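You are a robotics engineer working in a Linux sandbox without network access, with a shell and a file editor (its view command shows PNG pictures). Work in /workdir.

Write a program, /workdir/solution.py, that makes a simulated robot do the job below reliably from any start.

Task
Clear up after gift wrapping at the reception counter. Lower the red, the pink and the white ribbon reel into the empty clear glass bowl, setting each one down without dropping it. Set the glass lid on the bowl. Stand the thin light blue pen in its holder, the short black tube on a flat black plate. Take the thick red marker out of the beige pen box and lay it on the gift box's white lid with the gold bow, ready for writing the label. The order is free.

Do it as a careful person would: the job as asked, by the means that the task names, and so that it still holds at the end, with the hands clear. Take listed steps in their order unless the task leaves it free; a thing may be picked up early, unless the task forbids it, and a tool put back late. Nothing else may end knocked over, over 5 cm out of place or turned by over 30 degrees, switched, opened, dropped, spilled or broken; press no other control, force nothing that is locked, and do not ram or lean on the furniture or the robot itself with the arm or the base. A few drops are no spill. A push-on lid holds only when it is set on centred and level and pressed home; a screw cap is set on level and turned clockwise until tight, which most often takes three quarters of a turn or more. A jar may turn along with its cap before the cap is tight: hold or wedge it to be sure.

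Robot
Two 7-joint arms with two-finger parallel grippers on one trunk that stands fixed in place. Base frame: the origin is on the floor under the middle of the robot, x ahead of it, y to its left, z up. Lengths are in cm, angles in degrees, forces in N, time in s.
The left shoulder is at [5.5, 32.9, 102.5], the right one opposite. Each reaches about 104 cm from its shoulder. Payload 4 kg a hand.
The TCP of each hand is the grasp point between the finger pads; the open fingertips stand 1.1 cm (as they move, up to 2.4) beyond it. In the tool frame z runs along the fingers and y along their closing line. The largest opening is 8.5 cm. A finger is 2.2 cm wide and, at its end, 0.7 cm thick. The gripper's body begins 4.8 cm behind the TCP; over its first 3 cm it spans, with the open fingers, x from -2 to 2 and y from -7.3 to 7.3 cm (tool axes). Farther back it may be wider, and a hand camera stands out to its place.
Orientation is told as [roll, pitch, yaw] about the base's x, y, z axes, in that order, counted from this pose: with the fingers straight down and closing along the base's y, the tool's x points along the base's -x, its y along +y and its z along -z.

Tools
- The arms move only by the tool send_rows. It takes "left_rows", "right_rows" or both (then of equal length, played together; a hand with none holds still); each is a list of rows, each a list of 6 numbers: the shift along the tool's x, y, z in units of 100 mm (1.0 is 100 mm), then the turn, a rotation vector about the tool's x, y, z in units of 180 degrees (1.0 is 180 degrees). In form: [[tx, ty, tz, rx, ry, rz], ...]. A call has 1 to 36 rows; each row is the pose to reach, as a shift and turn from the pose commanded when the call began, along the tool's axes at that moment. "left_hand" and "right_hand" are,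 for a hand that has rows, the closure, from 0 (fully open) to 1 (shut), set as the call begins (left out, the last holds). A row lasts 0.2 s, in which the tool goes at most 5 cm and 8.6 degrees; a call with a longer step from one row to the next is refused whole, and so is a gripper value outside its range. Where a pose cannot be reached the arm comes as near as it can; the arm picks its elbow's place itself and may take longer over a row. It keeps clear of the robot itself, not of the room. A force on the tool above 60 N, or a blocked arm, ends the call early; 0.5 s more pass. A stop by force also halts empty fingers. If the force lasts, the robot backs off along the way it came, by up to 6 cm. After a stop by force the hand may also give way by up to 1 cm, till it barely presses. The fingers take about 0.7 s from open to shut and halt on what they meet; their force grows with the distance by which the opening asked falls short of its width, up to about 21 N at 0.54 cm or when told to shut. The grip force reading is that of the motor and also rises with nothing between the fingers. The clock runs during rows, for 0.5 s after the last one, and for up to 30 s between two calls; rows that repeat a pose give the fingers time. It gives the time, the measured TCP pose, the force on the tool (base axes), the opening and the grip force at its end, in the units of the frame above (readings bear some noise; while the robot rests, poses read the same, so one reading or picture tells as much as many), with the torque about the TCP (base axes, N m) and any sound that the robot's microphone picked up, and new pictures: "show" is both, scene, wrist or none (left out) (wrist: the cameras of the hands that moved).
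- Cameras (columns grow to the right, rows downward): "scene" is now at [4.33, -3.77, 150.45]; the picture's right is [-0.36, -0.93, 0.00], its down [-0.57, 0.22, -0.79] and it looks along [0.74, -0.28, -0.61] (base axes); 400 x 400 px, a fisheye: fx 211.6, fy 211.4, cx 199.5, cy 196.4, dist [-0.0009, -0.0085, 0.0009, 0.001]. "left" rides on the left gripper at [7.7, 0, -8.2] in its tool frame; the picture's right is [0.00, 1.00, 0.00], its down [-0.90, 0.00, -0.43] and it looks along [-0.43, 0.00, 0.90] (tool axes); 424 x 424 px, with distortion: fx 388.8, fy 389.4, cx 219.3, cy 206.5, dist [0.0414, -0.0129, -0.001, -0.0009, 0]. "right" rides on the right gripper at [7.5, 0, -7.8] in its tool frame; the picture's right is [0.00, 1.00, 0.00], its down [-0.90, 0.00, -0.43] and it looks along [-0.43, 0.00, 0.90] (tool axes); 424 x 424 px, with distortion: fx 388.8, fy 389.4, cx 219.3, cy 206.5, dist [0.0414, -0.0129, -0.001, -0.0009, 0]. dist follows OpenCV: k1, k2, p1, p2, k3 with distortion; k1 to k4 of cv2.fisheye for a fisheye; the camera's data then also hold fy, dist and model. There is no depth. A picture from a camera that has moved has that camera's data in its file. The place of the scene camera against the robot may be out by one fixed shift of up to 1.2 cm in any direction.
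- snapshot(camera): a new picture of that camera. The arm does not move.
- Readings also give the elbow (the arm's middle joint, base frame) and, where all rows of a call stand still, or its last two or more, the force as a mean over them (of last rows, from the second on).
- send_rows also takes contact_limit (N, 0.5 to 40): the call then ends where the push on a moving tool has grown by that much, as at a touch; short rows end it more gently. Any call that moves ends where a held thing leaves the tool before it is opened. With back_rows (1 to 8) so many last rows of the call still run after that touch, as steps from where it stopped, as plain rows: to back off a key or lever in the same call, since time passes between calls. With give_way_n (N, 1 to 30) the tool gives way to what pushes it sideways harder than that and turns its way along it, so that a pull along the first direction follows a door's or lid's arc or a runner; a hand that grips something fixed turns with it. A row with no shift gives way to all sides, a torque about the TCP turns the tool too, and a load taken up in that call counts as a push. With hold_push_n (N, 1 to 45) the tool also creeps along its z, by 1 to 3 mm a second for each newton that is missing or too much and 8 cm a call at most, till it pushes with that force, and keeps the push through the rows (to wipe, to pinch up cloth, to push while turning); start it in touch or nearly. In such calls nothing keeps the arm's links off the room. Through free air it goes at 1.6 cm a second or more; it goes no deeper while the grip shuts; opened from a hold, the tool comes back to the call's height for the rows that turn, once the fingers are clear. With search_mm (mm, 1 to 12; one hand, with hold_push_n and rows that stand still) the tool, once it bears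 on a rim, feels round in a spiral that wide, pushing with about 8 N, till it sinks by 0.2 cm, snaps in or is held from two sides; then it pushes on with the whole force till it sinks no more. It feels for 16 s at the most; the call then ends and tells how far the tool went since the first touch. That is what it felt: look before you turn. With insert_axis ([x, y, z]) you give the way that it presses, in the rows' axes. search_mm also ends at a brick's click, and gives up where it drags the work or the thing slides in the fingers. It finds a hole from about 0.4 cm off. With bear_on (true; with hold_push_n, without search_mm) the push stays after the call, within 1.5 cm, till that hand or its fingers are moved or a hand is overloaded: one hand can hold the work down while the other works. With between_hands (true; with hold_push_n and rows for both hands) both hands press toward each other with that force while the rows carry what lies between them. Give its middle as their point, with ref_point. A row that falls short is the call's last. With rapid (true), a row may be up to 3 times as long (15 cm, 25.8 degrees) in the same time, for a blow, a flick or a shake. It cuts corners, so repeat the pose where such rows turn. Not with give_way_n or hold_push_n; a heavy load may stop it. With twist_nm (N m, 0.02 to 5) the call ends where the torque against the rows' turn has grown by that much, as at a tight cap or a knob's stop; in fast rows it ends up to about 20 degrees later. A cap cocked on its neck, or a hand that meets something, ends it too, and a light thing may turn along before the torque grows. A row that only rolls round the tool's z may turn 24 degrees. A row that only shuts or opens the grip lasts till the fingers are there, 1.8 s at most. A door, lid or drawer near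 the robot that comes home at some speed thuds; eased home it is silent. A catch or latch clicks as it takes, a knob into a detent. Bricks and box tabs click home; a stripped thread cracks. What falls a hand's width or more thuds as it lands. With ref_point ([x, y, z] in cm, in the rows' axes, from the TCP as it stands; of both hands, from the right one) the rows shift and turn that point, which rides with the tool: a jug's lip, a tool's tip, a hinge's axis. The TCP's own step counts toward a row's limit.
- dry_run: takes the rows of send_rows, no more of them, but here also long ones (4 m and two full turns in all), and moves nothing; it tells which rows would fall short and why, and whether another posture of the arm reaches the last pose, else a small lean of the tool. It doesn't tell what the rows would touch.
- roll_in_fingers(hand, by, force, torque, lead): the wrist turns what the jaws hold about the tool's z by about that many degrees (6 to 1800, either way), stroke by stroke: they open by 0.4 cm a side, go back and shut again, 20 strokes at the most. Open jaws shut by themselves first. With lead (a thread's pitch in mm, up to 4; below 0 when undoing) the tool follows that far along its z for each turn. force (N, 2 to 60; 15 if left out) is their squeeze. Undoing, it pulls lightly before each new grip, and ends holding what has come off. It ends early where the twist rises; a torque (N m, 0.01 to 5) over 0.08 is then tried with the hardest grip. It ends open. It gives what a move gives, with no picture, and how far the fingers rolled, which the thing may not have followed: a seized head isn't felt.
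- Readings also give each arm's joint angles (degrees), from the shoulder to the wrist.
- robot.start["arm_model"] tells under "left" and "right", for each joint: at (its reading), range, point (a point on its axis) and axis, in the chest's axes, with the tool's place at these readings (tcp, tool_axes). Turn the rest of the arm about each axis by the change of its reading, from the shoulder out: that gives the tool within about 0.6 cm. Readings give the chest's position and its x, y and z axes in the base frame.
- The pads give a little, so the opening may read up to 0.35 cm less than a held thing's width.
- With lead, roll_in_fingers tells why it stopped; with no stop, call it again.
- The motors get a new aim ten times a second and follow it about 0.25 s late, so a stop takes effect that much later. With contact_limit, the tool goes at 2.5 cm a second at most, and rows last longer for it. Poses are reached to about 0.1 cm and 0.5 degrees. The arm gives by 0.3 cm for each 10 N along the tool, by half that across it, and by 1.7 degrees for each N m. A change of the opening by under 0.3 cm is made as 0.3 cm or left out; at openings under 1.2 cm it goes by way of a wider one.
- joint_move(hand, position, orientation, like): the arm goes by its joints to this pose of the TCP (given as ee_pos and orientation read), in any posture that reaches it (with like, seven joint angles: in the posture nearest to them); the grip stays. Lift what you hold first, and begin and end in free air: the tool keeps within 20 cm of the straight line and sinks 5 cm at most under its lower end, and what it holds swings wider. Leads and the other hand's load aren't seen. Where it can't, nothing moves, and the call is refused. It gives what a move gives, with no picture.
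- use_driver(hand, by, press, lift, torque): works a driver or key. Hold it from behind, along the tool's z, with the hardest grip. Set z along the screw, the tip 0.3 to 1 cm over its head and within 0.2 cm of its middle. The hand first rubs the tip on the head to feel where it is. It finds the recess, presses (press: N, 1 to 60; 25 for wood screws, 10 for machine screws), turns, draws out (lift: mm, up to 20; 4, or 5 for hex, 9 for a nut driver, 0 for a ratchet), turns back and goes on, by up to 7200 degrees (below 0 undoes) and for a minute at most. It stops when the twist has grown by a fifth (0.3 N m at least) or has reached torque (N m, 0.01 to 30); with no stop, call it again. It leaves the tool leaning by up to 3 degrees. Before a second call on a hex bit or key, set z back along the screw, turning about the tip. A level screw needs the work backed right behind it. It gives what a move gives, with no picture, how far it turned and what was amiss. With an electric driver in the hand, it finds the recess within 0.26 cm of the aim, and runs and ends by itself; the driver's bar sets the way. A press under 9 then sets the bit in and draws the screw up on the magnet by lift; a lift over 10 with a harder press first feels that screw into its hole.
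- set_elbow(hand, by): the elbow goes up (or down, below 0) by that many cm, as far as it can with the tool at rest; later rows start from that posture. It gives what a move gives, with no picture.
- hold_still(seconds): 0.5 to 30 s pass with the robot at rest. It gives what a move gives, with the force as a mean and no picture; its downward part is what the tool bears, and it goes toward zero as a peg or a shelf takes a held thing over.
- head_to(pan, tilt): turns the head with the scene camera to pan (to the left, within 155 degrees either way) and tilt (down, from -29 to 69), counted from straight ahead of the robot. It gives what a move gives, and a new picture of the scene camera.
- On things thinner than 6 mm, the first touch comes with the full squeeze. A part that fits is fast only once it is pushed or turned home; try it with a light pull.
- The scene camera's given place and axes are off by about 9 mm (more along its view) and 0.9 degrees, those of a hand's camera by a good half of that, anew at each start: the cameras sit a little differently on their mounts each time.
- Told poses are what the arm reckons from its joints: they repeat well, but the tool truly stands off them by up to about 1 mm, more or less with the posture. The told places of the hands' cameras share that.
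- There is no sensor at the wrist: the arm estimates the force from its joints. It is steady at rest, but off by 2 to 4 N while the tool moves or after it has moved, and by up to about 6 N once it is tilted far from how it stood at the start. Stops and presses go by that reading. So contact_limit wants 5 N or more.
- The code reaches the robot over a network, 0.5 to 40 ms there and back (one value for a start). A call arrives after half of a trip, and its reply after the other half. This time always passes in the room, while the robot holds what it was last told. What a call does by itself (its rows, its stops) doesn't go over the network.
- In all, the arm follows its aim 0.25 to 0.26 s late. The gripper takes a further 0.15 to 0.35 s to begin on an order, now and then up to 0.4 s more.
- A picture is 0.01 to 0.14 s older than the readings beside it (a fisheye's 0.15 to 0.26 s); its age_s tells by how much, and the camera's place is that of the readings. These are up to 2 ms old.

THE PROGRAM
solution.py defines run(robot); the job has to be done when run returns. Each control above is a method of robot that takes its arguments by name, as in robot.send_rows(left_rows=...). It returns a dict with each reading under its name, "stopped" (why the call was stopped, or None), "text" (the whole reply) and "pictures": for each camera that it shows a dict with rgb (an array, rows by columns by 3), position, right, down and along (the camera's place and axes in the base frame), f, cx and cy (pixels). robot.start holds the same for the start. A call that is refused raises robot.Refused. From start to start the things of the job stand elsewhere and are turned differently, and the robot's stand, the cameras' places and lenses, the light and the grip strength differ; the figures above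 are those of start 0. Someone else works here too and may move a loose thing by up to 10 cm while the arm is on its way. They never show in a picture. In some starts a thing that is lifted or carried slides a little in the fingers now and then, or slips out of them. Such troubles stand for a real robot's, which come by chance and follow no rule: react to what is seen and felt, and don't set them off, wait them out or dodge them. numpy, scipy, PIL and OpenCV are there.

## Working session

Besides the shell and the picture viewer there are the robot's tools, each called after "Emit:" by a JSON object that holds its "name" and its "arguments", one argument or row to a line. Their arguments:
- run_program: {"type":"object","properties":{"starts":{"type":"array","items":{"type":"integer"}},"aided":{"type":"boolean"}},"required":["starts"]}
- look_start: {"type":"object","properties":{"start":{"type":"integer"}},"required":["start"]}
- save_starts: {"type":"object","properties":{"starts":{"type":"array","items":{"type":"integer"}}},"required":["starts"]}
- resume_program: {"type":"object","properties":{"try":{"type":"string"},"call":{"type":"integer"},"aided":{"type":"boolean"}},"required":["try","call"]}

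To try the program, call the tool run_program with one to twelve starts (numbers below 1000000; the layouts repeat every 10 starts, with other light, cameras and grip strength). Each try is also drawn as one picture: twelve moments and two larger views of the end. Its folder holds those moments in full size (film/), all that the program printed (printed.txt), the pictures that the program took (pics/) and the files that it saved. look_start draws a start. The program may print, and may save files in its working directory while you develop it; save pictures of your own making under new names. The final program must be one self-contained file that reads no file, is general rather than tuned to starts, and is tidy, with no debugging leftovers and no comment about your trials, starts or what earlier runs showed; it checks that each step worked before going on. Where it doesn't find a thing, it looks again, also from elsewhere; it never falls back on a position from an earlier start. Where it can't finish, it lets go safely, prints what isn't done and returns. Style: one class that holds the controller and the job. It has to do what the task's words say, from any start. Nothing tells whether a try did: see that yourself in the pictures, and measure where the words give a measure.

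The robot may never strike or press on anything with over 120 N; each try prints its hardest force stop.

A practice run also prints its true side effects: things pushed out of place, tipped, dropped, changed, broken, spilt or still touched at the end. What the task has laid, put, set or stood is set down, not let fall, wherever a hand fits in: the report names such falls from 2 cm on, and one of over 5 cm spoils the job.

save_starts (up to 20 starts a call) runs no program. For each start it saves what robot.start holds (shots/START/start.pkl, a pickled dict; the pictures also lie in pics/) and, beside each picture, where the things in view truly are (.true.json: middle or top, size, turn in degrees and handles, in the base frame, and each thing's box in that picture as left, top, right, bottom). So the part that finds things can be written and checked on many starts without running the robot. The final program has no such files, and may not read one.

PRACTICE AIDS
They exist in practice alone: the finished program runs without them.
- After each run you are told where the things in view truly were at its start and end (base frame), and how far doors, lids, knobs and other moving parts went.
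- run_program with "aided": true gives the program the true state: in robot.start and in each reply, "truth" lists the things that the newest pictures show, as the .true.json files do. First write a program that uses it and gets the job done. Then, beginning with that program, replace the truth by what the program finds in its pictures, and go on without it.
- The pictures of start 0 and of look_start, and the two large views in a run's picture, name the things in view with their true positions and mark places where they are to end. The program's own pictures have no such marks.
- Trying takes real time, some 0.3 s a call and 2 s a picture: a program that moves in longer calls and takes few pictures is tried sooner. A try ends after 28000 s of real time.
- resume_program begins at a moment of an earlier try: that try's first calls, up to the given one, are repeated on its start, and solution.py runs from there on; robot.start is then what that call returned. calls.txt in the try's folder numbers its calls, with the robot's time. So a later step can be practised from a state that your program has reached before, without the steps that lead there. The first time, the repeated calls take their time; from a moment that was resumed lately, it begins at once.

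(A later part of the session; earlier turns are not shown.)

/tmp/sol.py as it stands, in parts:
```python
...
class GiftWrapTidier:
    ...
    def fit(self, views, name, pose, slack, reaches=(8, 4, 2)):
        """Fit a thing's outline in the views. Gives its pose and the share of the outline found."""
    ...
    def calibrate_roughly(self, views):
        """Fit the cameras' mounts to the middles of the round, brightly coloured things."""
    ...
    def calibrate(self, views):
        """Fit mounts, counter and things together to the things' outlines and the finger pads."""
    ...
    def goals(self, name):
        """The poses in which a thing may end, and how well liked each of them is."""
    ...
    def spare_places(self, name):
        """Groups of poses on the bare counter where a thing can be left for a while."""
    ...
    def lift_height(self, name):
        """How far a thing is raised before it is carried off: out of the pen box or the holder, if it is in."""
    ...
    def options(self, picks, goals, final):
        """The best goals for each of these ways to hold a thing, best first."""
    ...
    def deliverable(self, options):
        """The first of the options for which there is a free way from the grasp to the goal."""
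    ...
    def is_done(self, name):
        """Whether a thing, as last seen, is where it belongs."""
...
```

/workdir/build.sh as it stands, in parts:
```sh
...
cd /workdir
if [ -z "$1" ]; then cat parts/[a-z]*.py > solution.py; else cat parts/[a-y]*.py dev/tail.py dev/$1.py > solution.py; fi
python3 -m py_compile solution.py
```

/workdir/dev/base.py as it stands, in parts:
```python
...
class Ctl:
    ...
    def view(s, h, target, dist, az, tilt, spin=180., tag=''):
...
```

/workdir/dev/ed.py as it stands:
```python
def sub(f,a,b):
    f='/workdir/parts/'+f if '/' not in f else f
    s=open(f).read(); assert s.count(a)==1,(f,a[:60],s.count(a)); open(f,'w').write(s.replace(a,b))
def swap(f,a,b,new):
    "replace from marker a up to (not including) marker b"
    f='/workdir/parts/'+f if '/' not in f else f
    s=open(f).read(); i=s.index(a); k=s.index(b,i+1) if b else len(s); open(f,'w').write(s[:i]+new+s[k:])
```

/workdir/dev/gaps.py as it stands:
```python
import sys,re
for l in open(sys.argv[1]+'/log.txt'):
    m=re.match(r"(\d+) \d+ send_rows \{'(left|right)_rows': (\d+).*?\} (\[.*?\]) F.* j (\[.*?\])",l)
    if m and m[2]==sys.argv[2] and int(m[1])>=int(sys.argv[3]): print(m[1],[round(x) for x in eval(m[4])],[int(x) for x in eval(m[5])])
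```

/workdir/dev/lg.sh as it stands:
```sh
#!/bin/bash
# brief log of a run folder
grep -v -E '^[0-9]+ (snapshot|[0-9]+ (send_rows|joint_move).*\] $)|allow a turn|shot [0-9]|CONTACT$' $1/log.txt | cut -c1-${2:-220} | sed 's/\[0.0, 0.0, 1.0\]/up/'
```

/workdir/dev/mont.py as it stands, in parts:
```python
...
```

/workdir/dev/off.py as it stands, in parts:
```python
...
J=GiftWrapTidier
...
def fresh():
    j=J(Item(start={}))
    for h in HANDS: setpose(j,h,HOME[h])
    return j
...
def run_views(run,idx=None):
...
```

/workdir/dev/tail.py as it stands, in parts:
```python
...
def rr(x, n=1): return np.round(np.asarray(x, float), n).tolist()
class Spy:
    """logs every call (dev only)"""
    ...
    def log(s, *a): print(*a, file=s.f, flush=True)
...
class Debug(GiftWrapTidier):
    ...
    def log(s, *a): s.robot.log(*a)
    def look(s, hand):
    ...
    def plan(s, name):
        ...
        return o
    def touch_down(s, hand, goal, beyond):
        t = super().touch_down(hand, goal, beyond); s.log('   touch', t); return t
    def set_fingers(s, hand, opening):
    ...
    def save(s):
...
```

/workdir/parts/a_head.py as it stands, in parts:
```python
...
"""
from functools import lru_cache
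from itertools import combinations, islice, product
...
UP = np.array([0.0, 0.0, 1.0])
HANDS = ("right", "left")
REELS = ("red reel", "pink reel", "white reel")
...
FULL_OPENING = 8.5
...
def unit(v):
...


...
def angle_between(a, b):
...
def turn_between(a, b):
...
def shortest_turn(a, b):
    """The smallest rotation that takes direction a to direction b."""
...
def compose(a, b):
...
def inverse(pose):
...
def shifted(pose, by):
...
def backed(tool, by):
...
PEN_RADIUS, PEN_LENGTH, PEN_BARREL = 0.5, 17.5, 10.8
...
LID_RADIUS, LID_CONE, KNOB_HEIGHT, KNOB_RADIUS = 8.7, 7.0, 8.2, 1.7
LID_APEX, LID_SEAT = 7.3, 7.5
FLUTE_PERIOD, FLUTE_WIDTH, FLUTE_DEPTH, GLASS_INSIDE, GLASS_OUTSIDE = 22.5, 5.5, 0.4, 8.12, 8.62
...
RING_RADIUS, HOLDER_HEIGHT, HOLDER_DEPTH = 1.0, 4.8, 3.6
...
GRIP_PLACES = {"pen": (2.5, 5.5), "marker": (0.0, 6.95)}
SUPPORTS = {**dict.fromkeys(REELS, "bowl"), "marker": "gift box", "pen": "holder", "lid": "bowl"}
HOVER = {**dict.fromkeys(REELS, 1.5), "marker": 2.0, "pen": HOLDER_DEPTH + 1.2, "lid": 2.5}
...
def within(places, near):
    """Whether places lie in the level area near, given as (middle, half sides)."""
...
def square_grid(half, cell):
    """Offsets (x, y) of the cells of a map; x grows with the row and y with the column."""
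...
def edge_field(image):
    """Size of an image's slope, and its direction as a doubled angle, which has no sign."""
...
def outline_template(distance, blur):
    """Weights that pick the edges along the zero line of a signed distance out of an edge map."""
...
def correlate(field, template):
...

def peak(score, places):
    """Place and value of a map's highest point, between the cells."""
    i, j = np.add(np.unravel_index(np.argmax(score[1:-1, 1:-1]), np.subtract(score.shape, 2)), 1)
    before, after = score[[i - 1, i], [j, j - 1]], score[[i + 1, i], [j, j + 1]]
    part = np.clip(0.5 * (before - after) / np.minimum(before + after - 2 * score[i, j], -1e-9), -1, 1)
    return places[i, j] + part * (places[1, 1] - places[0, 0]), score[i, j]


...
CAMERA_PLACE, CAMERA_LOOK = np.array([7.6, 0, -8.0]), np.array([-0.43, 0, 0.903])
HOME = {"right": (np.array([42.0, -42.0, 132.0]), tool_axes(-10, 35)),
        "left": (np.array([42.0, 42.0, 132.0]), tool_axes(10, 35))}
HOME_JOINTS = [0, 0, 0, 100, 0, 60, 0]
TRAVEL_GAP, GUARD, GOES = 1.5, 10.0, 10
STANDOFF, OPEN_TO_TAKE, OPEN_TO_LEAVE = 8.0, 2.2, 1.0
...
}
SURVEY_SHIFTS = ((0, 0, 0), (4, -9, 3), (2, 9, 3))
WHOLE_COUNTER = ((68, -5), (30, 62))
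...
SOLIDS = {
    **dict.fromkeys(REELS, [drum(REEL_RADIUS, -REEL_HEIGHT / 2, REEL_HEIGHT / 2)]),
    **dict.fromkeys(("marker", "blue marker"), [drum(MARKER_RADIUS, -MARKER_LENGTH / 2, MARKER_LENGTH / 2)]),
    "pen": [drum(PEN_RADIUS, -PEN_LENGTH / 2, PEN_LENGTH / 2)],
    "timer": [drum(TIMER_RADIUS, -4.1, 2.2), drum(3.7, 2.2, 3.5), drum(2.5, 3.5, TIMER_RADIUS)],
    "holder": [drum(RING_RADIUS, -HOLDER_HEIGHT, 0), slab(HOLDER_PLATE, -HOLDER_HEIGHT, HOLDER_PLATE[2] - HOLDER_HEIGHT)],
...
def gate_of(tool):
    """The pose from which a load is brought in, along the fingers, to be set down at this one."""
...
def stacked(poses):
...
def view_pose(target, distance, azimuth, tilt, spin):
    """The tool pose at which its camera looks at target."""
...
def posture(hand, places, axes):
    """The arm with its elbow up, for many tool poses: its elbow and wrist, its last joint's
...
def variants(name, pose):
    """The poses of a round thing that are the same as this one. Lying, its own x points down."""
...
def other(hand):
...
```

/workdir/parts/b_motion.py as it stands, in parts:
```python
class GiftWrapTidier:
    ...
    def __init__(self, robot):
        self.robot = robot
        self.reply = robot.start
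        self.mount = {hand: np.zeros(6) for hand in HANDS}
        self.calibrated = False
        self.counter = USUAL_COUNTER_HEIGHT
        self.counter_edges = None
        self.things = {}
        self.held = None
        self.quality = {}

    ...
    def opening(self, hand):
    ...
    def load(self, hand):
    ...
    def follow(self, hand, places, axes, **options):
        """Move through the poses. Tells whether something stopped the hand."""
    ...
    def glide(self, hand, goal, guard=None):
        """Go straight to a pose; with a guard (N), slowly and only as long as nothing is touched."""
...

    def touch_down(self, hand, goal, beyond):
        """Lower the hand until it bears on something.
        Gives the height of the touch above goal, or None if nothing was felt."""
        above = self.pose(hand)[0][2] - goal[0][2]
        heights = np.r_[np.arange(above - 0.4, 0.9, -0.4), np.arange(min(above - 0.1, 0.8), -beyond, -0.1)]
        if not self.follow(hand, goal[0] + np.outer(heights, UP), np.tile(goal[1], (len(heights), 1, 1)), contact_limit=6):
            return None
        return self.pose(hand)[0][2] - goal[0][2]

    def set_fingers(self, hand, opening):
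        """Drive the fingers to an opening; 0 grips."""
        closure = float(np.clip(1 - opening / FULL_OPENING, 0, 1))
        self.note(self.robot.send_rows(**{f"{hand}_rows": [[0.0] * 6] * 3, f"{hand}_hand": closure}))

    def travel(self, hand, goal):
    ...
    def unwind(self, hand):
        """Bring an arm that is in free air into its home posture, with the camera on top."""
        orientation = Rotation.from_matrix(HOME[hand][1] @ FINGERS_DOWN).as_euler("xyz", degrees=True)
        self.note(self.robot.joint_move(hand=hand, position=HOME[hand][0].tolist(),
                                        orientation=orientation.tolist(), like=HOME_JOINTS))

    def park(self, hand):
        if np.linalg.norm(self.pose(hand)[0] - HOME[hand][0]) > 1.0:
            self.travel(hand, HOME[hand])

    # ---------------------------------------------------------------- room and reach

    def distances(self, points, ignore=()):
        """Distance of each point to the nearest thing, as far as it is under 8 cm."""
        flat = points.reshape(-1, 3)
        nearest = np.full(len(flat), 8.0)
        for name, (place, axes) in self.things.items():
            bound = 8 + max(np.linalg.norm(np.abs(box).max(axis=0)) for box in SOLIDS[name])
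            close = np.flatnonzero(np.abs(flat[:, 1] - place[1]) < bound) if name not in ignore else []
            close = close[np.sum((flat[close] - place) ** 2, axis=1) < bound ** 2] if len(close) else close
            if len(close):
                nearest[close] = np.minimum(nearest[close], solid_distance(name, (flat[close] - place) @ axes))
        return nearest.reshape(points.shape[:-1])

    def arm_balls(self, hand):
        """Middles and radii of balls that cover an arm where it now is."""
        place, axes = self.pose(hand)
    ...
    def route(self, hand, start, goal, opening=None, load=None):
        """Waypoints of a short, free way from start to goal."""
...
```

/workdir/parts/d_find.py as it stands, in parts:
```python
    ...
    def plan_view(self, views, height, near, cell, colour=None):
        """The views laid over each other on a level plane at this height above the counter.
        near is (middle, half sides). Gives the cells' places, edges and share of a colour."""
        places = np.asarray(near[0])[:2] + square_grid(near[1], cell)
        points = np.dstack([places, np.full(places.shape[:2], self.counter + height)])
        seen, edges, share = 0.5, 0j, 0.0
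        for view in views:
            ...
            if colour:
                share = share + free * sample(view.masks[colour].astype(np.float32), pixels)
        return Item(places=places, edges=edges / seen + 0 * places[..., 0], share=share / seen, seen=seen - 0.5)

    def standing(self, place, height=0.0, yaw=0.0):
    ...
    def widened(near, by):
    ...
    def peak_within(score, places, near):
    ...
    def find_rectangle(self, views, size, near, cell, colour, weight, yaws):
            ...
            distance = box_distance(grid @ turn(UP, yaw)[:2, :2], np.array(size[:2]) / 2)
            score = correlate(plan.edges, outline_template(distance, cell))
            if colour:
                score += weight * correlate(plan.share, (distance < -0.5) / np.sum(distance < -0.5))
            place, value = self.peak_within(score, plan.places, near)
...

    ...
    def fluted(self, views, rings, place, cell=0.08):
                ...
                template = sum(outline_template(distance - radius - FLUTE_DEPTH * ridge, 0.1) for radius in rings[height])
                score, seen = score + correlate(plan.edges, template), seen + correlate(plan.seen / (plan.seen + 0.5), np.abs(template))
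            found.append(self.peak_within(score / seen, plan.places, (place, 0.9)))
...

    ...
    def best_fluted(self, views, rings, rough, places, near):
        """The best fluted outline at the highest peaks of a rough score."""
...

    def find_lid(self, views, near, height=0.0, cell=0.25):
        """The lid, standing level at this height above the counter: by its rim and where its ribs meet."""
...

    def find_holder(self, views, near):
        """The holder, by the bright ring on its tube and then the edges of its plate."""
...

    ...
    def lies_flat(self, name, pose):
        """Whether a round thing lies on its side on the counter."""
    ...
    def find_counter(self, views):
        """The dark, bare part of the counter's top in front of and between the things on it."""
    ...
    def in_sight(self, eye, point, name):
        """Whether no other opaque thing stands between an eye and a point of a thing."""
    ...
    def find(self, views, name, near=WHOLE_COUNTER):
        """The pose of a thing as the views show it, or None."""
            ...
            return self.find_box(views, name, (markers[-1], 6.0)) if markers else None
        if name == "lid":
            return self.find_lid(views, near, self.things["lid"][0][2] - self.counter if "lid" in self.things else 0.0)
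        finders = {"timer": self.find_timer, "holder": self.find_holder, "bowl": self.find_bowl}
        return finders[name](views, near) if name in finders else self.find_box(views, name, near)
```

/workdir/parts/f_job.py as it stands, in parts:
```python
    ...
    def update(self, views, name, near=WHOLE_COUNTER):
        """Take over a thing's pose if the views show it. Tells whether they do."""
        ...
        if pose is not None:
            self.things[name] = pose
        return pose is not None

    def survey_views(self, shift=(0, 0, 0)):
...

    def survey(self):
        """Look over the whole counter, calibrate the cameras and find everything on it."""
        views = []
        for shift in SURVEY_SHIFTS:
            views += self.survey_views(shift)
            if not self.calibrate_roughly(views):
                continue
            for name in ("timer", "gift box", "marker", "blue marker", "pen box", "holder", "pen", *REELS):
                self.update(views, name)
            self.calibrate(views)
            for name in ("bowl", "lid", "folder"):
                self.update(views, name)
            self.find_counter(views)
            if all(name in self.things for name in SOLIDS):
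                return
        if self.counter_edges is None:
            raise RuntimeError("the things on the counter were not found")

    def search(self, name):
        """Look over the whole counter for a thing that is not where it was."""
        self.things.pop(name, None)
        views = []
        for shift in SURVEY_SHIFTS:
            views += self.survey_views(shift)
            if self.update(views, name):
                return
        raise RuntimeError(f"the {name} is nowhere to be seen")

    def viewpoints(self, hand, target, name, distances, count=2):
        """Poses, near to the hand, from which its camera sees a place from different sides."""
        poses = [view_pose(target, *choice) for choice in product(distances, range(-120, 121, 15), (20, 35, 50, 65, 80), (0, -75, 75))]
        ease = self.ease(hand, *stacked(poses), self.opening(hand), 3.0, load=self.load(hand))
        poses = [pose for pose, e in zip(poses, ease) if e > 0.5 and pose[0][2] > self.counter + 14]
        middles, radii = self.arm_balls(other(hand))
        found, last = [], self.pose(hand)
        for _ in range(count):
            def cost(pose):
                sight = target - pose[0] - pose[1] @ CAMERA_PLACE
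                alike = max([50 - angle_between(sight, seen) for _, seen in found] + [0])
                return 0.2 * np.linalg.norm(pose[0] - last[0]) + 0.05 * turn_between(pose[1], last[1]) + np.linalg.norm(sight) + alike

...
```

Emit:
{"name": "run_program", "arguments": {
  "starts": [20],
  "aided": true
}}

```text
start 20: the program ran to its end; ended at 375 s after 139 calls; force stops 0; side effects: none; picture: runs/008_start20/film.png
truly, at the start (base frame, cm): ribbon spool middle [54.5, -13.0, 101.3], turned -90.0 degrees; crystal bowl middle [67.0, -11.6, 103.8], turned -90.0 degrees; ribbon spool middle [56.0, -22.0, 101.3], turned -90.0 degrees; ribbon spool middle [70.9, 23.8, 101.3], turned 5.0 degrees; crystal lid middle [73.0, 9.0, 105.0], turned -90.0 degrees; desk pen middle [58.0, -4.8, 100.5], turned 0.0 degrees; penstand top [73.3, -26.2, 101.2], turned -134.0 degrees; gift box lid middle [63.5, -46.4, 105.7], turned -85.0 degrees; ball timer top middle [59.0, -31.2, 105.8], turned to 0.0 degrees (shut 0.0, open 330.0); red ball timer middle [59.0, -31.2, 102.0], turned -90.0 degrees; magazine middle [78.0, 40.5, 109.0], turned -15.0 degrees; appointment folder middle [79.0, 40.5, 110.2], turned -16.0 degrees; magazine middle [79.0, 42.5, 108.3], turned -24.0 degrees; magazine middle [80.0, 44.5, 107.6], turned -15.0 degrees
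truly, at the end (base frame, cm): ribbon spool middle [54.5, -13.0, 101.3], turned -90.0 degrees; crystal bowl middle [67.0, -11.6, 103.8], turned -90.0 degrees; ribbon spool middle [56.0, -22.0, 101.3], turned -90.0 degrees; ribbon spool middle [70.9, 23.8, 101.3], turned 5.0 degrees; crystal lid middle [73.0, 9.0, 105.0], turned -90.0 degrees; desk pen middle [58.0, -4.8, 100.5], turned 0.0 degrees; penstand top [73.3, -26.2, 101.2], turned -134.0 degrees; marker pen middle [63.3, -46.2, 108.9], turned 135.0 degrees; gift box lid middle [63.5, -46.4, 105.7], turned -85.0 degrees; desk pen stand middle [73.3, -26.2, 102.4], turned -134.0 degrees; red ball timer middle [59.0, -31.2, 102.0], turned -90.0 degrees; ball timer top middle [59.0, -31.2, 105.8], turned to 0.0 degrees (shut 0.0, open 330.0); chocolate gift box middle [63.5, -46.4, 102.5], turned -85.0 degrees; marker pen middle [78.0, -34.8, 108.9], turned -90.0 degrees; booking monitor middle [101.0, -6.5, 98.5], turned 90.0 degrees; long emery board middle [82.6, -38.8, 113.7], turned -90.0 degrees
truly, parts that move: ball timer top turns from 0 (shut) to 330 (open) degrees: 0 at the start, 0 to 0 on the way, 0 at the end
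pen: the counter was not felt beside the pen
```

```bash
cd /workdir; grep probe runs/008_start20/log.txt | cut -c1-60 | tr '\n' ';'; echo; dev/lg.sh runs/008_start20 150 | grep -v -E 'probe|touch [-0-9]' | sed -n '/PLAN/,$p' | grep -v -E '^    |^  File' | head -30; dev/lg.sh runs/008_start20 150 | sed -n '/PLAN/,$p' | grep -E '^   (find|grip|touch)'; tail -22 runs/008_start20/log.txt | head -8 | cut -c1-230
```

```text
probe 0 0 107.97 [-1.2, 0.3, 0.8];probe -2 0 107.97 [-0.5, 1.1, 0.7];probe -3.5 0 108.01 [-0.9, -0.2, 1.1];probe -5 0 108.65 [-1.3, 1.0, -0.2];probe -6 0 108.71 [-0.4, -0.1, -0.3];probe -7 0 None [-0.9, -0.2, 3.5];probe -8 0 None [-1.3, 0.0, 3.2];probe -7.5 -4.5 None [-1.4, 0.2, 5.0];probe -4 -4 None [-0.1, -0.2, 1.9];probe 0 -3 107.91 [-0.7, 1.2, 1.4];probe 0 -5 105.37 [-1.0, 1.6, 0.5];probe 0 -6 None [-1.3, 0.6, 2.7];probe 3 -3 107.67 [-0.5, 0.7, 1.0];probe 4 0 107.82 [0.2, 0.0, 0.9];probe 6 0 None [-0.1, -0.3, 4.3];probe 7 0 None [-1.1, -0.1, 5.1];probe 7 -4 None [-0.5, -0.1, 5.2];probe 0 3 107.96 [-1.5, 0.7, 0.5];
PLAN marker right final (az15 t55 s-0) -> (az-45 t35 s-180) [63.4, -46.3, 109.0] e 0.60 0.63 0s
   find marker 1 ([75.44, -37.22, 108.69], up) [0.0, 5.5]
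   grip 1.81
   find gift box 1 None [0.49]
   find gift box 2 ([63.41, -46.17, 105.42], up) [0.72]
119 313 set_elbow {'hand': 'right', 'by': np.float64(1.3826915723111597)} [54.62, -54.97, 117.77] F [1.4, 0.4, -2.1] op 1.81 j [-28.0, 27.0, 30.0, 59.
   find gift box 1 ([63.45, -46.4, 105.42], up) [0.51]
   find marker 2 ([63.3, -46.05, 108.94], [-0.71, -0.7, 0.01]) [3.0, 33.0]
PLAN pen left final (az-90 t20 s-180) -> (az-60 t70 s-0) [73.3, -26.1, 110.0] e 1.21 1.15 0s
   find pen 1 ([57.91, -5.17, 100.62], [-0.0, 1.0, 0.0]) [1.0, 10.5]
   touch None
Traceback (most recent call last):
RuntimeError: the counter was not felt beside the pen

END real 705s sim 375s calls 139 shots 21
   find marker 1 ([75.44, -37.22, 108.69], up) [0.0, 5.5]
   grip 1.81
   find gift box 1 None [0.49]
   find gift box 2 ([63.41, -46.17, 105.42], up) [0.72]
   find gift box 1 ([63.45, -46.4, 105.42], up) [0.51]
   touch -0.11106983890375943
   find marker 2 ([63.3, -46.05, 108.94], [-0.71, -0.7, 0.01]) [3.0, 33.0]
   find pen 1 ([57.91, -5.17, 100.62], [-0.0, 1.0, 0.0]) [1.0, 10.5]
   touch None
133 360 send_rows {'right_rows': 23} [42.03, -42.05, 131.88] F [0.0, 0.2, -2.6] op 8.53 j [16.0, -14.0, 21.0, 77.0, 8.0, 81.0, -3.0] 
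134 362 send_rows {'left_rows': 3, 'left_hand': 0.6235294117647059} [42.24, 42.11, 131.82] F [0.6, 0.5, -0.9] op 3.15 j [-13.0, -12.0, 4.0, 76.0, -3.0, 81.0, 6.0] 
135 366 send_rows {'left_rows': 21} [57.84, 4.26, 110.61] F [-1.4, -0.7, -0.7] op 3.15 j [14.0, 35.0, -12.0, 51.0, -11.0, 87.0, -114.0] 
136 snapshot {'camera': 'left'}
   shot 20
   find pen 1 ([57.91, -5.17, 100.62], [-0.0, 1.0, 0.0]) [1.0, 10.5]
137 369 send_rows {'left_rows': 10, 'contact_limit': 10.0} [57.92, 2.5, 106.67] F [0.0, -0.4, -1.3] op 3.15 j [15.0, 36.0, -12.0, 57.0, -11.0, 79.0, -113.0] 
138 371 send_rows {'left_rows': 7, 'contact_limit': 10.0} [57.9, 1.26, 104.15] F [-0.2, -0.8, -0.9] op 3.15 j [16.0, 37.0, -12.0, 60.0, -11.0, 75.0, -113.0] 
```

```bash
cd /workdir; grep -A3 -E '^139 ' runs/008_start20/log.txt | cut -c1-250; grep -B5 -E 'probe -5 0|probe -7 0|probe 0 -5' runs/008_start20/log.txt | grep -v 'touch' | cut -c1-200 | sed 's/ j \[.*\]//'; grep -E '^1(1[89]|2[0-9]) ' runs/008_start20/log.txt | cut -c1-200
```

```text
139 375 send_rows {'left_rows': 16, 'contact_limit': 6} [57.87, 1.11, 102.54] F [-0.3, -0.7, 2.7] op 3.15 j [16.0, 37.0, -12.0, 62.0, -11.0, 74.0, -113.0] 
   touch None
Traceback (most recent call last):
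  File "solution.py", line 1634, in run
probe -3.5 0 108.01 [-0.9, -0.2, 1.1]
43 105 send_rows {'right_rows': 2} [63.34, -49.68, 111.67] F [-0.6, -1.1, -0.5] op 0.0 
44 106 send_rows {'right_rows': 2} [63.45, -51.2, 111.84] F [0.4, 0.4, -2.2] op 0.0 
45 108 send_rows {'right_rows': 36, 'contact_limit': 6} [63.39, -51.23, 111.26] F [-1.3, 1.0, -0.2] op 0.0 stopped in row 10 (right hand): CONTACT
probe -5 0 108.65 [-1.3, 1.0, -0.2]
--
49 114 send_rows {'right_rows': 2} [63.67, -52.24, 111.59] F [-1.5, -0.5, -0.5] op 0.0 
50 115 send_rows {'right_rows': 2} [63.57, -53.19, 111.84] F [-1.0, 1.0, -0.4] op 0.0 
51 122 send_rows {'right_rows': 36, 'contact_limit': 6} [63.61, -53.29, 108.17] F [-1.2, -0.8, -0.7] op 0.0 
52 124 send_rows {'right_rows': 5, 'contact_limit': 6} [63.58, -53.16, 107.97] F [-0.9, -0.2, 3.5] op 0.0 
probe -7 0 None [-0.9, -0.2, 3.5]
--
68 165 send_rows {'right_rows': 2} [60.11, -46.28, 111.73] F [-0.7, 0.0, -1.4] op 0.0 
69 166 send_rows {'right_rows': 2} [57.89, -46.19, 111.68] F [0.8, -1.2, -1.5] op 0.0 
70 174 send_rows {'right_rows': 36, 'contact_limit': 6} [58.03, -46.22, 108.18] F [-1.1, 0.6, -0.1] op 0.0 
71 176 send_rows {'right_rows': 5, 'contact_limit': 6} [57.94, -46.25, 107.98] F [-1.0, 1.6, 0.5] op 0.0 stopped in row 5 (right hand): CONTACT
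probe 0 -5 105.37 [-1.0, 1.6, 0.5]
118 312 send_rows {'right_rows': 33} [54.59, -54.94, 117.83] F [0.9, 0.9, -1.7] op 1.81 j [-21.0, 29.0, 45.0, 60.0, -56.0, 105.0, -84.0] 
119 313 set_elbow {'hand': 'right', 'by': np.float64(1.3826915723111597)} [54.62, -54.97, 117.77] F [1.4, 0.4, -2.1] op 1.81 j [-28.0, 27.0, 30.0, 59.0, -49.0, 100.0, -87.0] 
120 snapshot {'camera': 'right'}
121 317 send_rows {'right_rows': 16, 'contact_limit': 10.0} [57.92, -51.62, 112.27] F [0.3, -0.2, -0.1] op 1.81 j [-22.0, 28.0, 29.0, 69.0, -48.0, 89.0, -85.0] 
122 321 send_rows {'right_rows': 25, 'contact_limit': 6} [57.83, -51.78, 110.13] F [-0.3, -0.6, 0.8] op 1.81 j [-22.0, 28.0, 29.0, 72.0, -48.0, 87.0, -82.0] stopped in row 17 (right hand): CONTACT
123 323 send_rows {'right_rows': 3, 'right_hand': 0.6705882352941177} [57.94, -51.74, 110.08] F [0.7, 0.1, 0.1] op 2.75 j [-22.0, 28.0, 29.0, 72.0, -48.0, 86.0, -83.0] 
124 327 send_rows {'right_rows': 17, 'contact_limit': 10.0} [54.62, -54.94, 116.7] F [1.2, 0.1, -1.8] op 2.75 j [-28.0, 27.0, 30.0, 62.0, -48.0, 98.0, -86.0] 
125 329 send_rows {'right_rows': 3, 'right_hand': 0.0} [54.62, -54.93, 116.69] F [1.3, 0.2, -1.7] op 8.53 j [-28.0, 27.0, 30.0, 62.0, -48.0, 98.0, -86.0] 
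126 331 send_rows {'right_rows': 10} [50.28, -51.47, 129.23] F [-1.5, -0.4, -0.9] op 8.53 j [3.0, 15.0, 33.0, 47.0, -3.0, 100.0, -93.0] 
127 snapshot {'camera': 'right'}
128 339 send_rows {'right_rows': 34} [46.98, -44.55, 122.35] F [-0.5, 1.8, -1.4] op 8.53 j [24.0, -4.0, 9.0, 95.0, 46.0, 74.0, 16.0] 
129 344 send_rows {'right_rows': 25} [43.8, -37.7, 115.54] F [0.0, 2.3, -2.2] op 8.53 j [40.0, 10.0, -3.0, 121.0, 71.0, 90.0, 123.0] 
```

```bash
cd /workdir
python3 - <<'EOF'
import sys; sys.path.insert(0,'dev')
from ed import *
sub('a_head.py','TRAVEL_GAP, GUARD, GOES = 1.5, 10.0, 10','TRAVEL_GAP, GUARD, TOUCH, GOES = 1.5, 14.0, 6.0, 8')
sub('a_head.py','HOME_JOINTS = [0, 0, 0, 100, 0, 60, 0]','HOME_JOINTS = [0, -13, 0, 76, 0, 82, 0]')
sub('a_head.py','''def peak(score, places):''','''def seen_share(plan, field, template):
    """How well a template matches a map of a plan view, on that part of it which is in view."""
    return correlate(field, template) / (correlate(plan.cover, np.abs(template)) + 0.15)


def peak(score, places):''')
sub('a_head.py','''- 3.15



''','''- 3.15

''')
sub('d_find.py','''        return Item(places=places, edges=edges / seen + 0 * places[..., 0], share=share / seen, seen=seen - 0.5)''',
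'''        return Item(places=places, edges=edges / seen, share=share / seen, seen=seen - 0.5, cover=1 - 0.5 / seen)''')
sub('d_find.py','seen, edges, share = 0.5, 0j, 0.0','seen, edges, share = np.full(places.shape[:2], 0.5), 0j, 0.0')
sub('d_find.py','correlate(plan.seen / (plan.seen + 0.5), np.abs(template))','correlate(plan.cover, np.abs(template))')
sub('d_find.py','''            score = correlate(plan.edges, outline_template(distance, cell))
            if colour:
                score += weight * correlate(plan.share, (distance < -0.5) / np.sum(distance < -0.5))''',
'''            score = seen_share(plan, plan.edges, outline_template(distance, cell))
            if colour:
                score += weight * seen_share(plan, plan.share, (distance < -0.5) / np.sum(distance < -0.5))''')
swap('b_motion.py','    def touch_down','    def set_fingers','''    def touch_down(self, hand, goal):
        """Lower the hand until it bears on something; an early touch counts only if it repeats.
        Gives the height of the touch above goal, or None if nothing was felt."""
        for _ in range(3):
            above = self.pose(hand)[0][2] - goal[0][2]
            heights = np.r_[np.arange(above - 0.4, 0.9, -0.4), np.arange(min(above - 0.1, 0.8), -2.0, -0.125)]
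            places, axes = goal[0] + np.outer(heights, UP), np.tile(goal[1], (len(heights), 1, 1))
            if not self.follow(hand, places, axes, contact_limit=TOUCH):
                return None
            touch = self.pose(hand)[0][2] - goal[0][2]
            if touch < 0.2 or above - touch < 0.2:
                break
        return touch

''')
swap('b_motion.py','    def park','    # ---------------------------------------------------------------- room','''    def park(self, hand):
        if np.linalg.norm(self.pose(hand)[0] - HOME[hand][0]) > 1.0:
            self.travel(hand, HOME[hand])
        if np.abs(np.subtract(self.reply[f"{hand}_joint angles"], HOME_JOINTS)).max() > 45:
            self.unwind(hand)

    def withdraw(self, hand):
        """Get an empty hand out of wherever it has stopped, and park it."""
        if self.opening(hand) > 0.3 and self.reply[f"{hand}_gripper_force"] > 8:
            self.set_fingers(hand, self.opening(hand) + OPEN_TO_LEAVE)
        for way_out in (lambda pose: pose, lambda pose: backed(pose, 5.0), lambda pose: shifted(pose, 8 * UP)):
            with suppress(*self.mishaps):
                self.glide(hand, way_out(self.pose(hand)), GUARD)
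                return self.park(hand)
        with suppress(*self.mishaps):
            self.glide(hand, shifted(self.pose(hand), max(HOME[hand][0][2] - self.pose(hand)[0][2], 0) * UP), GUARD)
        if self.pose(hand)[0][2] > self.counter + 24:
            self.unwind(hand)

''')
sub('b_motion.py','''        self.reply = robot.start
''','''        self.mishaps = (RuntimeError, robot.Refused)
        self.reply = robot.start
''')
sub('a_head.py','from functools import lru_cache','from contextlib import suppress\nfrom functools import lru_cache')
sub('/workdir/dev/off.py','J(Item(start={}))','J(Item(start={},Refused=KeyError))')
swap('d_find.py','''        if name == "lid":
            return self.find_lid(''','''        finders =''','')
sub('d_find.py','"bowl": self.find_bowl}','"bowl": self.find_bowl, "lid": self.find_lid}')
swap('d_find.py','    def find_lid','    def find_holder','''    def lid_at(self, views, near, height, cell=0.25):
        """Pose and score of the lid, level at this height, by its rim and the meeting point of its ribs."""
        rim, apex = (self.plan_view(views, height + h, self.widened(near, LID_RADIUS + 1), cell) for h in (0.0, LID_APEX))
        distance = np.linalg.norm(square_grid(LID_RADIUS + 1, cell), axis=-1)
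        ribs = ((distance > 2.0) & (distance < 7.0)) / np.maximum(distance, 1)
        by_rim = seen_share(rim, rim.edges, outline_template(distance - LID_RADIUS, 0.3))
        by_ribs = seen_share(apex, apex.edges, -ribs / ribs.sum() * edge_field(distance)[1])
        rough = np.minimum(by_rim, by_ribs) + 0.3 * (by_rim + by_ribs)
        place, score = self.best_fluted(views, {height: (GLASS_OUTSIDE,)}, rough, rim.places, near)
        ribbed = self.peak_within(by_ribs, rim.places, (place, 0.6))[1]
        self.quality["lid"] += [score, ribbed]
        return self.standing(place, height), min(score, 3 * ribbed)

    def find_lid(self, views, near):
        """The lid, on the counter or on the bowl."""
        self.quality["lid"] = []
        found = [self.lid_at(views, near, 0.0)]
        if "bowl" in self.things and within(self.things["bowl"][0], self.widened(near, 3.0)):
            found.append(self.lid_at(views, (self.things["bowl"][0], 4.0), LID_SEAT))
        pose, score = max(found, key=lambda pose_and_score: pose_and_score[1])
        return pose if score > 0.15 else None

''')
swap('f_job.py','    def survey(self)',None,'''    def survey(self):
        """Look over the whole counter, calibrate the cameras and find everything on it."""
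        views = []
        for shift in SURVEY_SHIFTS:
            views += self.survey_views(shift)
            if not self.calibrate_roughly(views):
                continue
            for name in OPAQUE:
                self.update(views, name)
            self.calibrate(views)
            for name in ("bowl", "lid", "folder"):
                self.update(views, name)
            self.find_counter(views)
            if all(name in self.things for name in SOLIDS):
                return
        if self.counter_edges is None:
            raise RuntimeError("the things on the counter were not found")

    def search(self, name):
        """Look over the whole counter for a thing that is not where it was, and at all the others."""
        self.things.pop(name, None)
        views = []
        for shift in SURVEY_SHIFTS:
            views += self.survey_views(shift)
            for each in (*OPAQUE, "bowl", "lid"):
                self.update(views, each)
            if name in self.things:
                return
        raise RuntimeError(f"the {name} is nowhere to be seen")

    def viewpoints(self, hand, target, name, distance, slant):
        """Two poses from which a hand's camera sees a place from different sides, about this far
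        from the vertical."""
        poses = [view_pose(target, distance + more, *angles) for more, *angles in
                 product((-5, 0, 6), range(-120, 121, 15), range(15, 76, 15), (0, -70, 70))]
        places, axes = stacked(poses)
        eyes = places + axes @ CAMERA_PLACE
        sights = unit(target - eyes)
        ease = self.ease(hand, places, axes, self.opening(hand), 3.0)
        usable = np.flatnonzero((ease > 0.3) & (places[:, 2] > self.counter + 13))
        cost = (np.abs(np.linalg.norm(target - eyes, axis=1) - distance) - 15 * np.minimum(ease, 1)
                + 0.4 * np.abs(np.degrees(np.arccos(-sights[:, 2])) - slant))
        middles, radii = self.arm_balls(other(hand))
        found, last = [], self.pose(hand)
        for _ in range(2):
            way = 0.2 * np.linalg.norm(places - last[0], axis=1) + 0.05 * np.array([turn_between(a, last[1]) for a in axes])
            for k in sorted(usable, key=(cost + way).item):
                if self.in_sight(eyes[k], target, name) and np.all(cdist(np.linspace(target, eyes[k], 20)[5:], middles) > radii):
                    last = poses[k]
                    found.append(last)
                    cost += np.maximum(slant + 5 - np.degrees(np.arccos(np.clip(sights @ sights[k], -1, 1))), 0)
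                    break
        return found

    def observe(self, hand, target, name, distance=36, slant=30):
        """Pictures of a place from different sides, taken with a free hand."""
        self.set_fingers(hand, FULL_OPENING)
        views = []
        for pose in self.viewpoints(hand, target, name, distance, slant):
            self.travel(hand, pose)
            views.append(self.look(hand))
        return views

    def inspect(self, hand, *names):
        """Look again at things where the first of them was last known to be. Tells whether all are seen."""
        place, axes = self.things[names[0]]
        views = self.observe(hand, place + LANDMARKS.get(names[0], 0.0) * axes[:, 2], names[0])
        return bool(views) and all([self.update(views, name, (self.things[name][0], 13)) for name in names])

    def find_again(self, hand, name):
        """Find a thing close to where it was, or else anywhere."""
        if not self.inspect(hand, name):
            self.search(name)

    def has_moved(self, views, name, tolerance=1.2):
        """Whether a thing is gone from where it was; if it is there, its pose is brought up to date."""
        pose = self.find(views, name, (self.things[name][0], 2.0))
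        if pose is None or np.linalg.norm(pose[0] - self.things[name][0]) > tolerance:
            return True
        self.things[name] = pose
        return False

    # ---------------------------------------------------------------- handling things

    def pick_up(self, pick):
        """Take a thing as planned, after a close look. Tells whether it was still there."""
        name, hand = pick.name, pick.hand
        self.park(other(hand))
        self.set_fingers(hand, pick.width + OPEN_TO_TAKE)
        self.travel(hand, backed(compose(pick.start, pick.pose), STANDOFF))
        if self.has_moved([self.look(hand)], name):
            self.find_again(hand, name)
            return False
        start = min(variants(name, self.things[name]), key=lambda pose: turn_between(pose[1], pick.start[1]))
        tool, rise = compose(start, pick.pose), self.lift_height(name)
        self.glide(hand, backed(tool, STANDOFF / 2), GUARD)
        if name in GRIP_PLACES and self.lies_flat(name, start):
            self.glide(hand, shifted(tool, 1.2 * UP), GUARD)
            touch = self.touch_down(hand, tool)
            if touch is None or touch > 0.4:
                raise RuntimeError(f"the counter was not felt beside the {name}")
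            self.glide(hand, shifted(self.pose(hand), 0.15 * UP))
        else:
            self.glide(hand, tool, GUARD)
        self.set_fingers(hand, 0)
        if abs(self.opening(hand) - pick.width) > 0.2 + 0.2 * pick.width:
            self.set_fingers(hand, max(pick.width + OPEN_TO_TAKE, self.opening(hand) + OPEN_TO_LEAVE))
            self.glide(hand, backed(self.pose(hand), STANDOFF), GUARD)
            self.find_again(hand, name)
            return False
        self.held = pick
        self.glide(hand, shifted(self.pose(hand), rise * UP))
        return True

    def carry(self, option):
        """Bring the held thing over its goal, checking on the way that the goal is still there."""
        held, support = self.held, SUPPORTS[self.held.name]
        for _ in range(4):
            tool = compose(option.goal, held.pose)
            if held.name not in ("pen", "lid"):
                self.travel(held.hand, gate_of(tool))
                if option.final and self.has_moved([self.look(held.hand)], support, 0.7):
                    option = self.replan()
                    continue
            *way, hover = self.route(held.hand, self.pose(held.hand), shifted(tool, HOVER[held.name] * UP))
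            for waypoint in way:
                self.glide(held.hand, waypoint)
            self.glide(held.hand, hover, None if held.name in ("pen", "lid") else GUARD)
            return option
        raise RuntimeError(f"the {support} does not stay in its place")

    def replan(self):
        """Find the held thing's support again with the free hand, and choose a new goal."""
        helper, support = other(self.held.hand), SUPPORTS[self.held.name]
        found = self.inspect(helper, support)
        self.park(helper)
        option = found and self.deliverable(self.options([self.held], self.goals(self.held.name), True))
        if not found:
            self.unsure.add(support)
        return option or self.spare_option()

    def spare_option(self):
        """A bare place on the counter for the held thing."""
        poses = [(pose, 1.0) for group in self.spare_places(self.held.name) for pose in group]
        option = self.deliverable(self.options([self.held], poses, False))
        if not option:
            raise RuntimeError(f"there is no place to put the {self.held.name}")
        return option

    def sight_pen(self):
        """With the free hand's camera, find the holder's mouth and how the pen lies in the fingers.
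        Gives the mouth's middle, and how far the pen's line passes from it."""
        held = self.held
        views = self.observe(other(held.hand), self.things["holder"][0] + 5 * UP, "pen", 30, 55)
        if len(views) < 2 or self.has_moved(views, "holder", 1.5):
            raise RuntimeError("the holder is not under the pen")
        mouth = self.fit(views, "holder", self.things["holder"], [1, 1, 0.2, 0, 0, 0], (2, 2))[0][0]
        pen = self.find(views, "pen", (self.things["pen"][0], 4.0))
        if pen is None:
            raise RuntimeError("the pen is not seen in the fingers")
        self.things["pen"] = pen[0], shortest_turn(self.things["pen"][1][:, 2], pen[1][:, 2]) @ self.things["pen"][1]
        held.pose = compose(inverse(self.things["pen"]), self.pose(held.hand))
        return mouth, np.linalg.norm(np.cross(mouth - pen[0], pen[1][:, 2]))

    def aim_pen(self):
        """Bring the held pen upright over the holder's mouth. Gives the pose in which it is to end."""
        for _ in range(4):
            mouth, miss = self.sight_pen()
            axes = self.things["pen"][1]
            goal = mouth + (PEN_LENGTH / 2 - HOLDER_DEPTH) * UP, shortest_turn(axes[:, 2], UP) @ axes
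            self.glide(self.held.hand, shifted(compose(goal, self.held.pose), HOVER["pen"] * UP), GUARD)
            if miss < 0.2 and angle_between(axes[:, 2], UP) < 2.5:
                return goal
        raise RuntimeError("the pen does not stay over the holder")

    def put_down(self, option):
        """Carry the held thing to its goal, lower it until it bears, let go and look at it."""
        name, hand = self.held.name, self.held.hand
        option = self.carry(option)
        into_holder = option.final and name == "pen"
        goal = self.aim_pen() if into_holder else option.goal
        touch = self.touch_down(hand, compose(goal, self.held.pose))
        if touch is None or touch > 1.2 or (into_holder and self.sight_pen()[1] > 0.6):
            self.glide(hand, shifted(compose(goal, self.held.pose), HOVER[name] * UP))
            raise RuntimeError(f"the {name} did not come to rest as it should")
        self.let_go()
        self.things[name] = goal
        self.park(other(hand))
        if name not in REELS or self.has_moved([self.look(hand)], name):
            self.find_again(hand, name)

    def let_go(self):
        held, self.held = self.held, None
        self.set_fingers(held.hand, held.width + OPEN_TO_LEAVE)
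        self.glide(held.hand, backed(self.pose(held.hand), STANDOFF), GUARD)

    def get_rid(self):
        """Set the held thing down on a bare place, or else on whatever is below it."""
        name, hand = self.held.name, self.held.hand
        self.unsure.add(name)
        with suppress(*self.mishaps):
            self.put_down(self.spare_option())
        for _ in range(20):
            if self.held and self.touch_down(hand, shifted(self.pose(hand), -2.5 * UP)) is not None:
                self.let_go()

    # ---------------------------------------------------------------- the job

    def bring(self, name):
        """Bring a thing to where it belongs, in as many goes as it takes."""
        for _ in range(GOES):
            try:
                if self.held:
                    self.put_down(self.replan())
                for needed in (name, SUPPORTS[name]):
                    if needed not in self.things or needed in self.unsure:
                        self.search(needed)
                if self.is_done(name):
                    return
                option = self.plan(name)
                if self.pick_up(option.pick):
                    self.put_down(option)
            except self.mishaps as mishap:
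                print(f"{name}: {mishap}")
                raise

    def tidy(self):
        for hand in HANDS:
            self.unwind(hand)
        self.survey()
        for name in SUPPORTS:
            self.bring(name)
        for hand in HANDS:
            self.park(hand)
        print("Not done:", [name for name in SUPPORTS if not self.is_done(name)])
''')
sub('b_motion.py','''        self.held = None
        self.quality''','''        self.unsure = set()
        self.held = None
        self.quality''')
sub('f_job.py','''            self.things[name] = pose
        return pose is not None''','''            self.things[name] = pose
            self.unsure.discard(name)
        return pose is not None''')
sub('a_head.py','''SURVEY_SHIFTS =''','''OPAQUE = ("timer", "gift box", "marker", "blue marker", "pen box", "holder", "pen", *REELS)
LANDMARKS = {"marker": 5.0, "pen": 1.0, "bowl": 5.0, "lid": 3.0}
SURVEY_SHIFTS =''')
s=open('dev/tail.py').read()
s=s.replace('''    def touch_down(s, hand, goal, beyond):
        t = super().touch_down(hand, goal, beyond); s.log('   touch', t); return t''','''    def touch_down(s, hand, goal):
        t = super().touch_down(hand, goal); s.log('   touch', t and round(t, 2)); return t
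    def raise_elbow(s, hand):
        f = lambda: rr(np.linalg.norm(posture(hand, *stacked([s.pose(hand)])).elbow[0] - s.reply[f"{hand}_elbow"]))
        a = f(); super().raise_elbow(hand)
        if a > 7: s.log('   elbow', a, f())
    def sight_pen(s):
        r = super().sight_pen(); s.log('   sight', rr(r[0], 2), rr(r[1], 2), 'tilt', rr(angle_between(s.things['pen'][1][:, 2], UP)), [(t['name'], t.get('centre'), t.get('tilt')) for t in s.reply.get('truth') or [] if 'desk pen' in t['name']]); return r
    def keep(s):
        pickle.dump({k: getattr(s, k) for k in ('things', 'mount', 'counter', 'counter_edges', 'calibrated', 'unsure', 'held')}, open('state_%d.pkl' % s.robot.n, 'wb')); s.log('STATE', s.robot.n)
    def bring(s, name):
        s.keep(); super().bring(name)
    def restore(s, path):
        vars(s).update(pickle.load(open(path, 'rb')))''')
open('dev/tail.py','w').write(s)
EOF
cat > dev/probe3.py <<'EOF'
def run(robot):
    j = Debug(Spy(robot))
    try:
        for h in HANDS: j.unwind(h)
        j.survey()
        for name in ('pen', 'lid'):
            j.bring(name)
    except Exception:
        j.log(traceback.format_exc())
    j.save()
EOF
./build.sh probe3; cat > dev/t6.py <<'EOF'
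from off import *
for run in sys.argv[1:]:
    j,S,V=run_views(run,range(13)); vs=list(V.values()); old=dict(j.things); j.things={}
    for n in (*OPAQUE,'bowl','lid','folder'):
        t=time.time(); ok=j.update(vs,n); print(n,ok and np.round(np.linalg.norm(j.things[n][0]-old[n][0]),2),np.round(j.quality.get(n,0),2),end='; ')
    print()
EOF
python3 dev/t6.py 007_start20 007_start28
```

```text
timer 0.01 0; gift box 0.13 0.99; marker 0.0 [ 6.   19.62]; blue marker 0.0 [ 7.   18.12]; pen box 0.07 0.46; holder 0.1 [1.6 1. ]; pen 0.11 [25. 87.]; red reel 0.11 1.05; pink reel 0.07 1.18; white reel 0.07 1.16; bowl 0.42 0.38; lid 0.33 [ 0.29  0.13  0.38 -0.  ]; folder 0.0 0.78; 
timer 0.0 0; gift box 0.18 1.01; marker 0.0 [ 5. 18.]; blue marker 0.0 [ 9.   25.36]; pen box 0.23 0.36; holder 0.07 [1.42 0.95]; pen 0.09 [24.  93.5]; red reel 0.02 1.18; pink reel 0.03 1.17; white reel 0.07 1.17; bowl 0.11 0.36; lid 0.35 [0.29 0.12 0.08 0.05]; folder 0.01 0.77; 
```

Emit:
{"name": "run_program", "arguments": {
  "starts": [20],
  "aided": true
}}

```text
start 20: the program ran to its end; ended at 128 s after 50 calls; force stops 0; side effects: deskpen is still touched; picture: runs/009_start20/film.png
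truly, at the start (base frame, cm): ribbon spool middle [54.5, -13.0, 101.3], turned -90.0 degrees; crystal bowl middle [67.0, -11.6, 103.8], turned -90.0 degrees; ribbon spool middle [56.0, -22.0, 101.3], turned -90.0 degrees; ribbon spool middle [70.9, 23.8, 101.3], turned 5.0 degrees; crystal lid middle [73.0, 9.0, 105.0], turned -90.0 degrees; desk pen middle [58.0, -4.8, 100.5], turned 0.0 degrees; penstand top [73.3, -26.2, 101.2], turned -134.0 degrees; gift box lid middle [63.5, -46.4, 105.7], turned -85.0 degrees; ball timer top middle [59.0, -31.2, 105.8], turned to 0.0 degrees (shut 0.0, open 330.0); red ball timer middle [59.0, -31.2, 102.0], turned -90.0 degrees; magazine middle [78.0, 40.5, 109.0], turned -15.0 degrees; appointment folder middle [79.0, 40.5, 110.2], turned -16.0 degrees; magazine middle [79.0, 42.5, 108.3], turned -24.0 degrees; magazine middle [80.0, 44.5, 107.6], turned -15.0 degrees
truly, at the end (base frame, cm): ribbon spool middle [54.5, -13.0, 101.3], turned -90.0 degrees; crystal bowl middle [67.0, -11.6, 103.8], turned -90.0 degrees; ribbon spool middle [56.0, -22.0, 101.3], turned -90.0 degrees; ribbon spool middle [70.9, 23.8, 101.3], turned 5.0 degrees; crystal lid middle [73.0, 9.0, 105.0], turned -90.0 degrees; desk pen middle [73.2, -26.0, 115.1], turned -105.0 degrees; penstand top [73.3, -26.2, 101.2], turned -134.0 degrees; marker pen middle [75.5, -37.3, 108.6], turned -90.0 degrees; gift box lid middle [63.5, -46.4, 105.7], turned -85.0 degrees; marker pen middle [78.0, -34.8, 108.9], turned -90.0 degrees; desk pen stand middle [73.3, -26.2, 102.4], turned -134.0 degrees; ball timer top middle [59.0, -31.2, 105.8], turned to 0.0 degrees (shut 0.0, open 330.0); long emery board middle [82.6, -38.8, 113.7], turned -90.0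 degrees; pen box middle [78.0, -39.3, 106.7], turned -90.0 degrees; red ball timer middle [59.0, -31.2, 102.0], turned -90.0 degrees; long emery board middle [82.0, -43.3, 110.7], turned -90.0 degrees
truly, parts that move: ball timer top turns from 0 (shut) to 330 (open) degrees: 0 at the start, 0 to 0 on the way, 0 at the end
pen: the holder is not under the pen
```

```bash
cd /workdir; dev/lg.sh runs/009_start20 170 | sed -n '/STATE/,$p' | grep -v -E '^    |^  File'; python3 dev/gaps.py runs/009_start20 left 38; python3 dev/mont.py runs/009_start20/sv.pkl '[13,14,15]' 0.8 1.2 3
```

```text
STATE 32
PLAN pen left final (az-90 t20 s180) -> (az-15 t70 s-0) [73.3, -26.1, 110.0] e 1.21 1.37 0s
   find pen 1 ([57.9, -4.99, 100.62], [-0.0, 1.0, 0.0]) [1.0, 10.5]
   touch -0.42
   grip 1.01
   find holder 2 None [0.41, 0.55]
Traceback (most recent call last):
RuntimeError: the holder is not under the pen

END real 203s sim 128s calls 50 shots 16
38 [58, -2, 103] [22, 38, -7, 59, -14, 74, -114]
39 [58, -2, 103] [22, 38, -7, 59, -14, 74, -114]
40 [58, -2, 103] [22, 38, -7, 59, -14, 74, -114]
41 [58, -2, 105] [22, 38, -6, 56, -14, 77, -115]
42 [49, 0, 120] [15, 11, -25, 75, 1, 64, -27]
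43 [47, 1, 124] [14, 6, -28, 76, 4, 64, -3]
44 [71, -26, 121] [53, 49, -3, 40, 61, 44, -65]
45 [71, -26, 118] [54, 49, -1, 44, 63, 42, -71]
```

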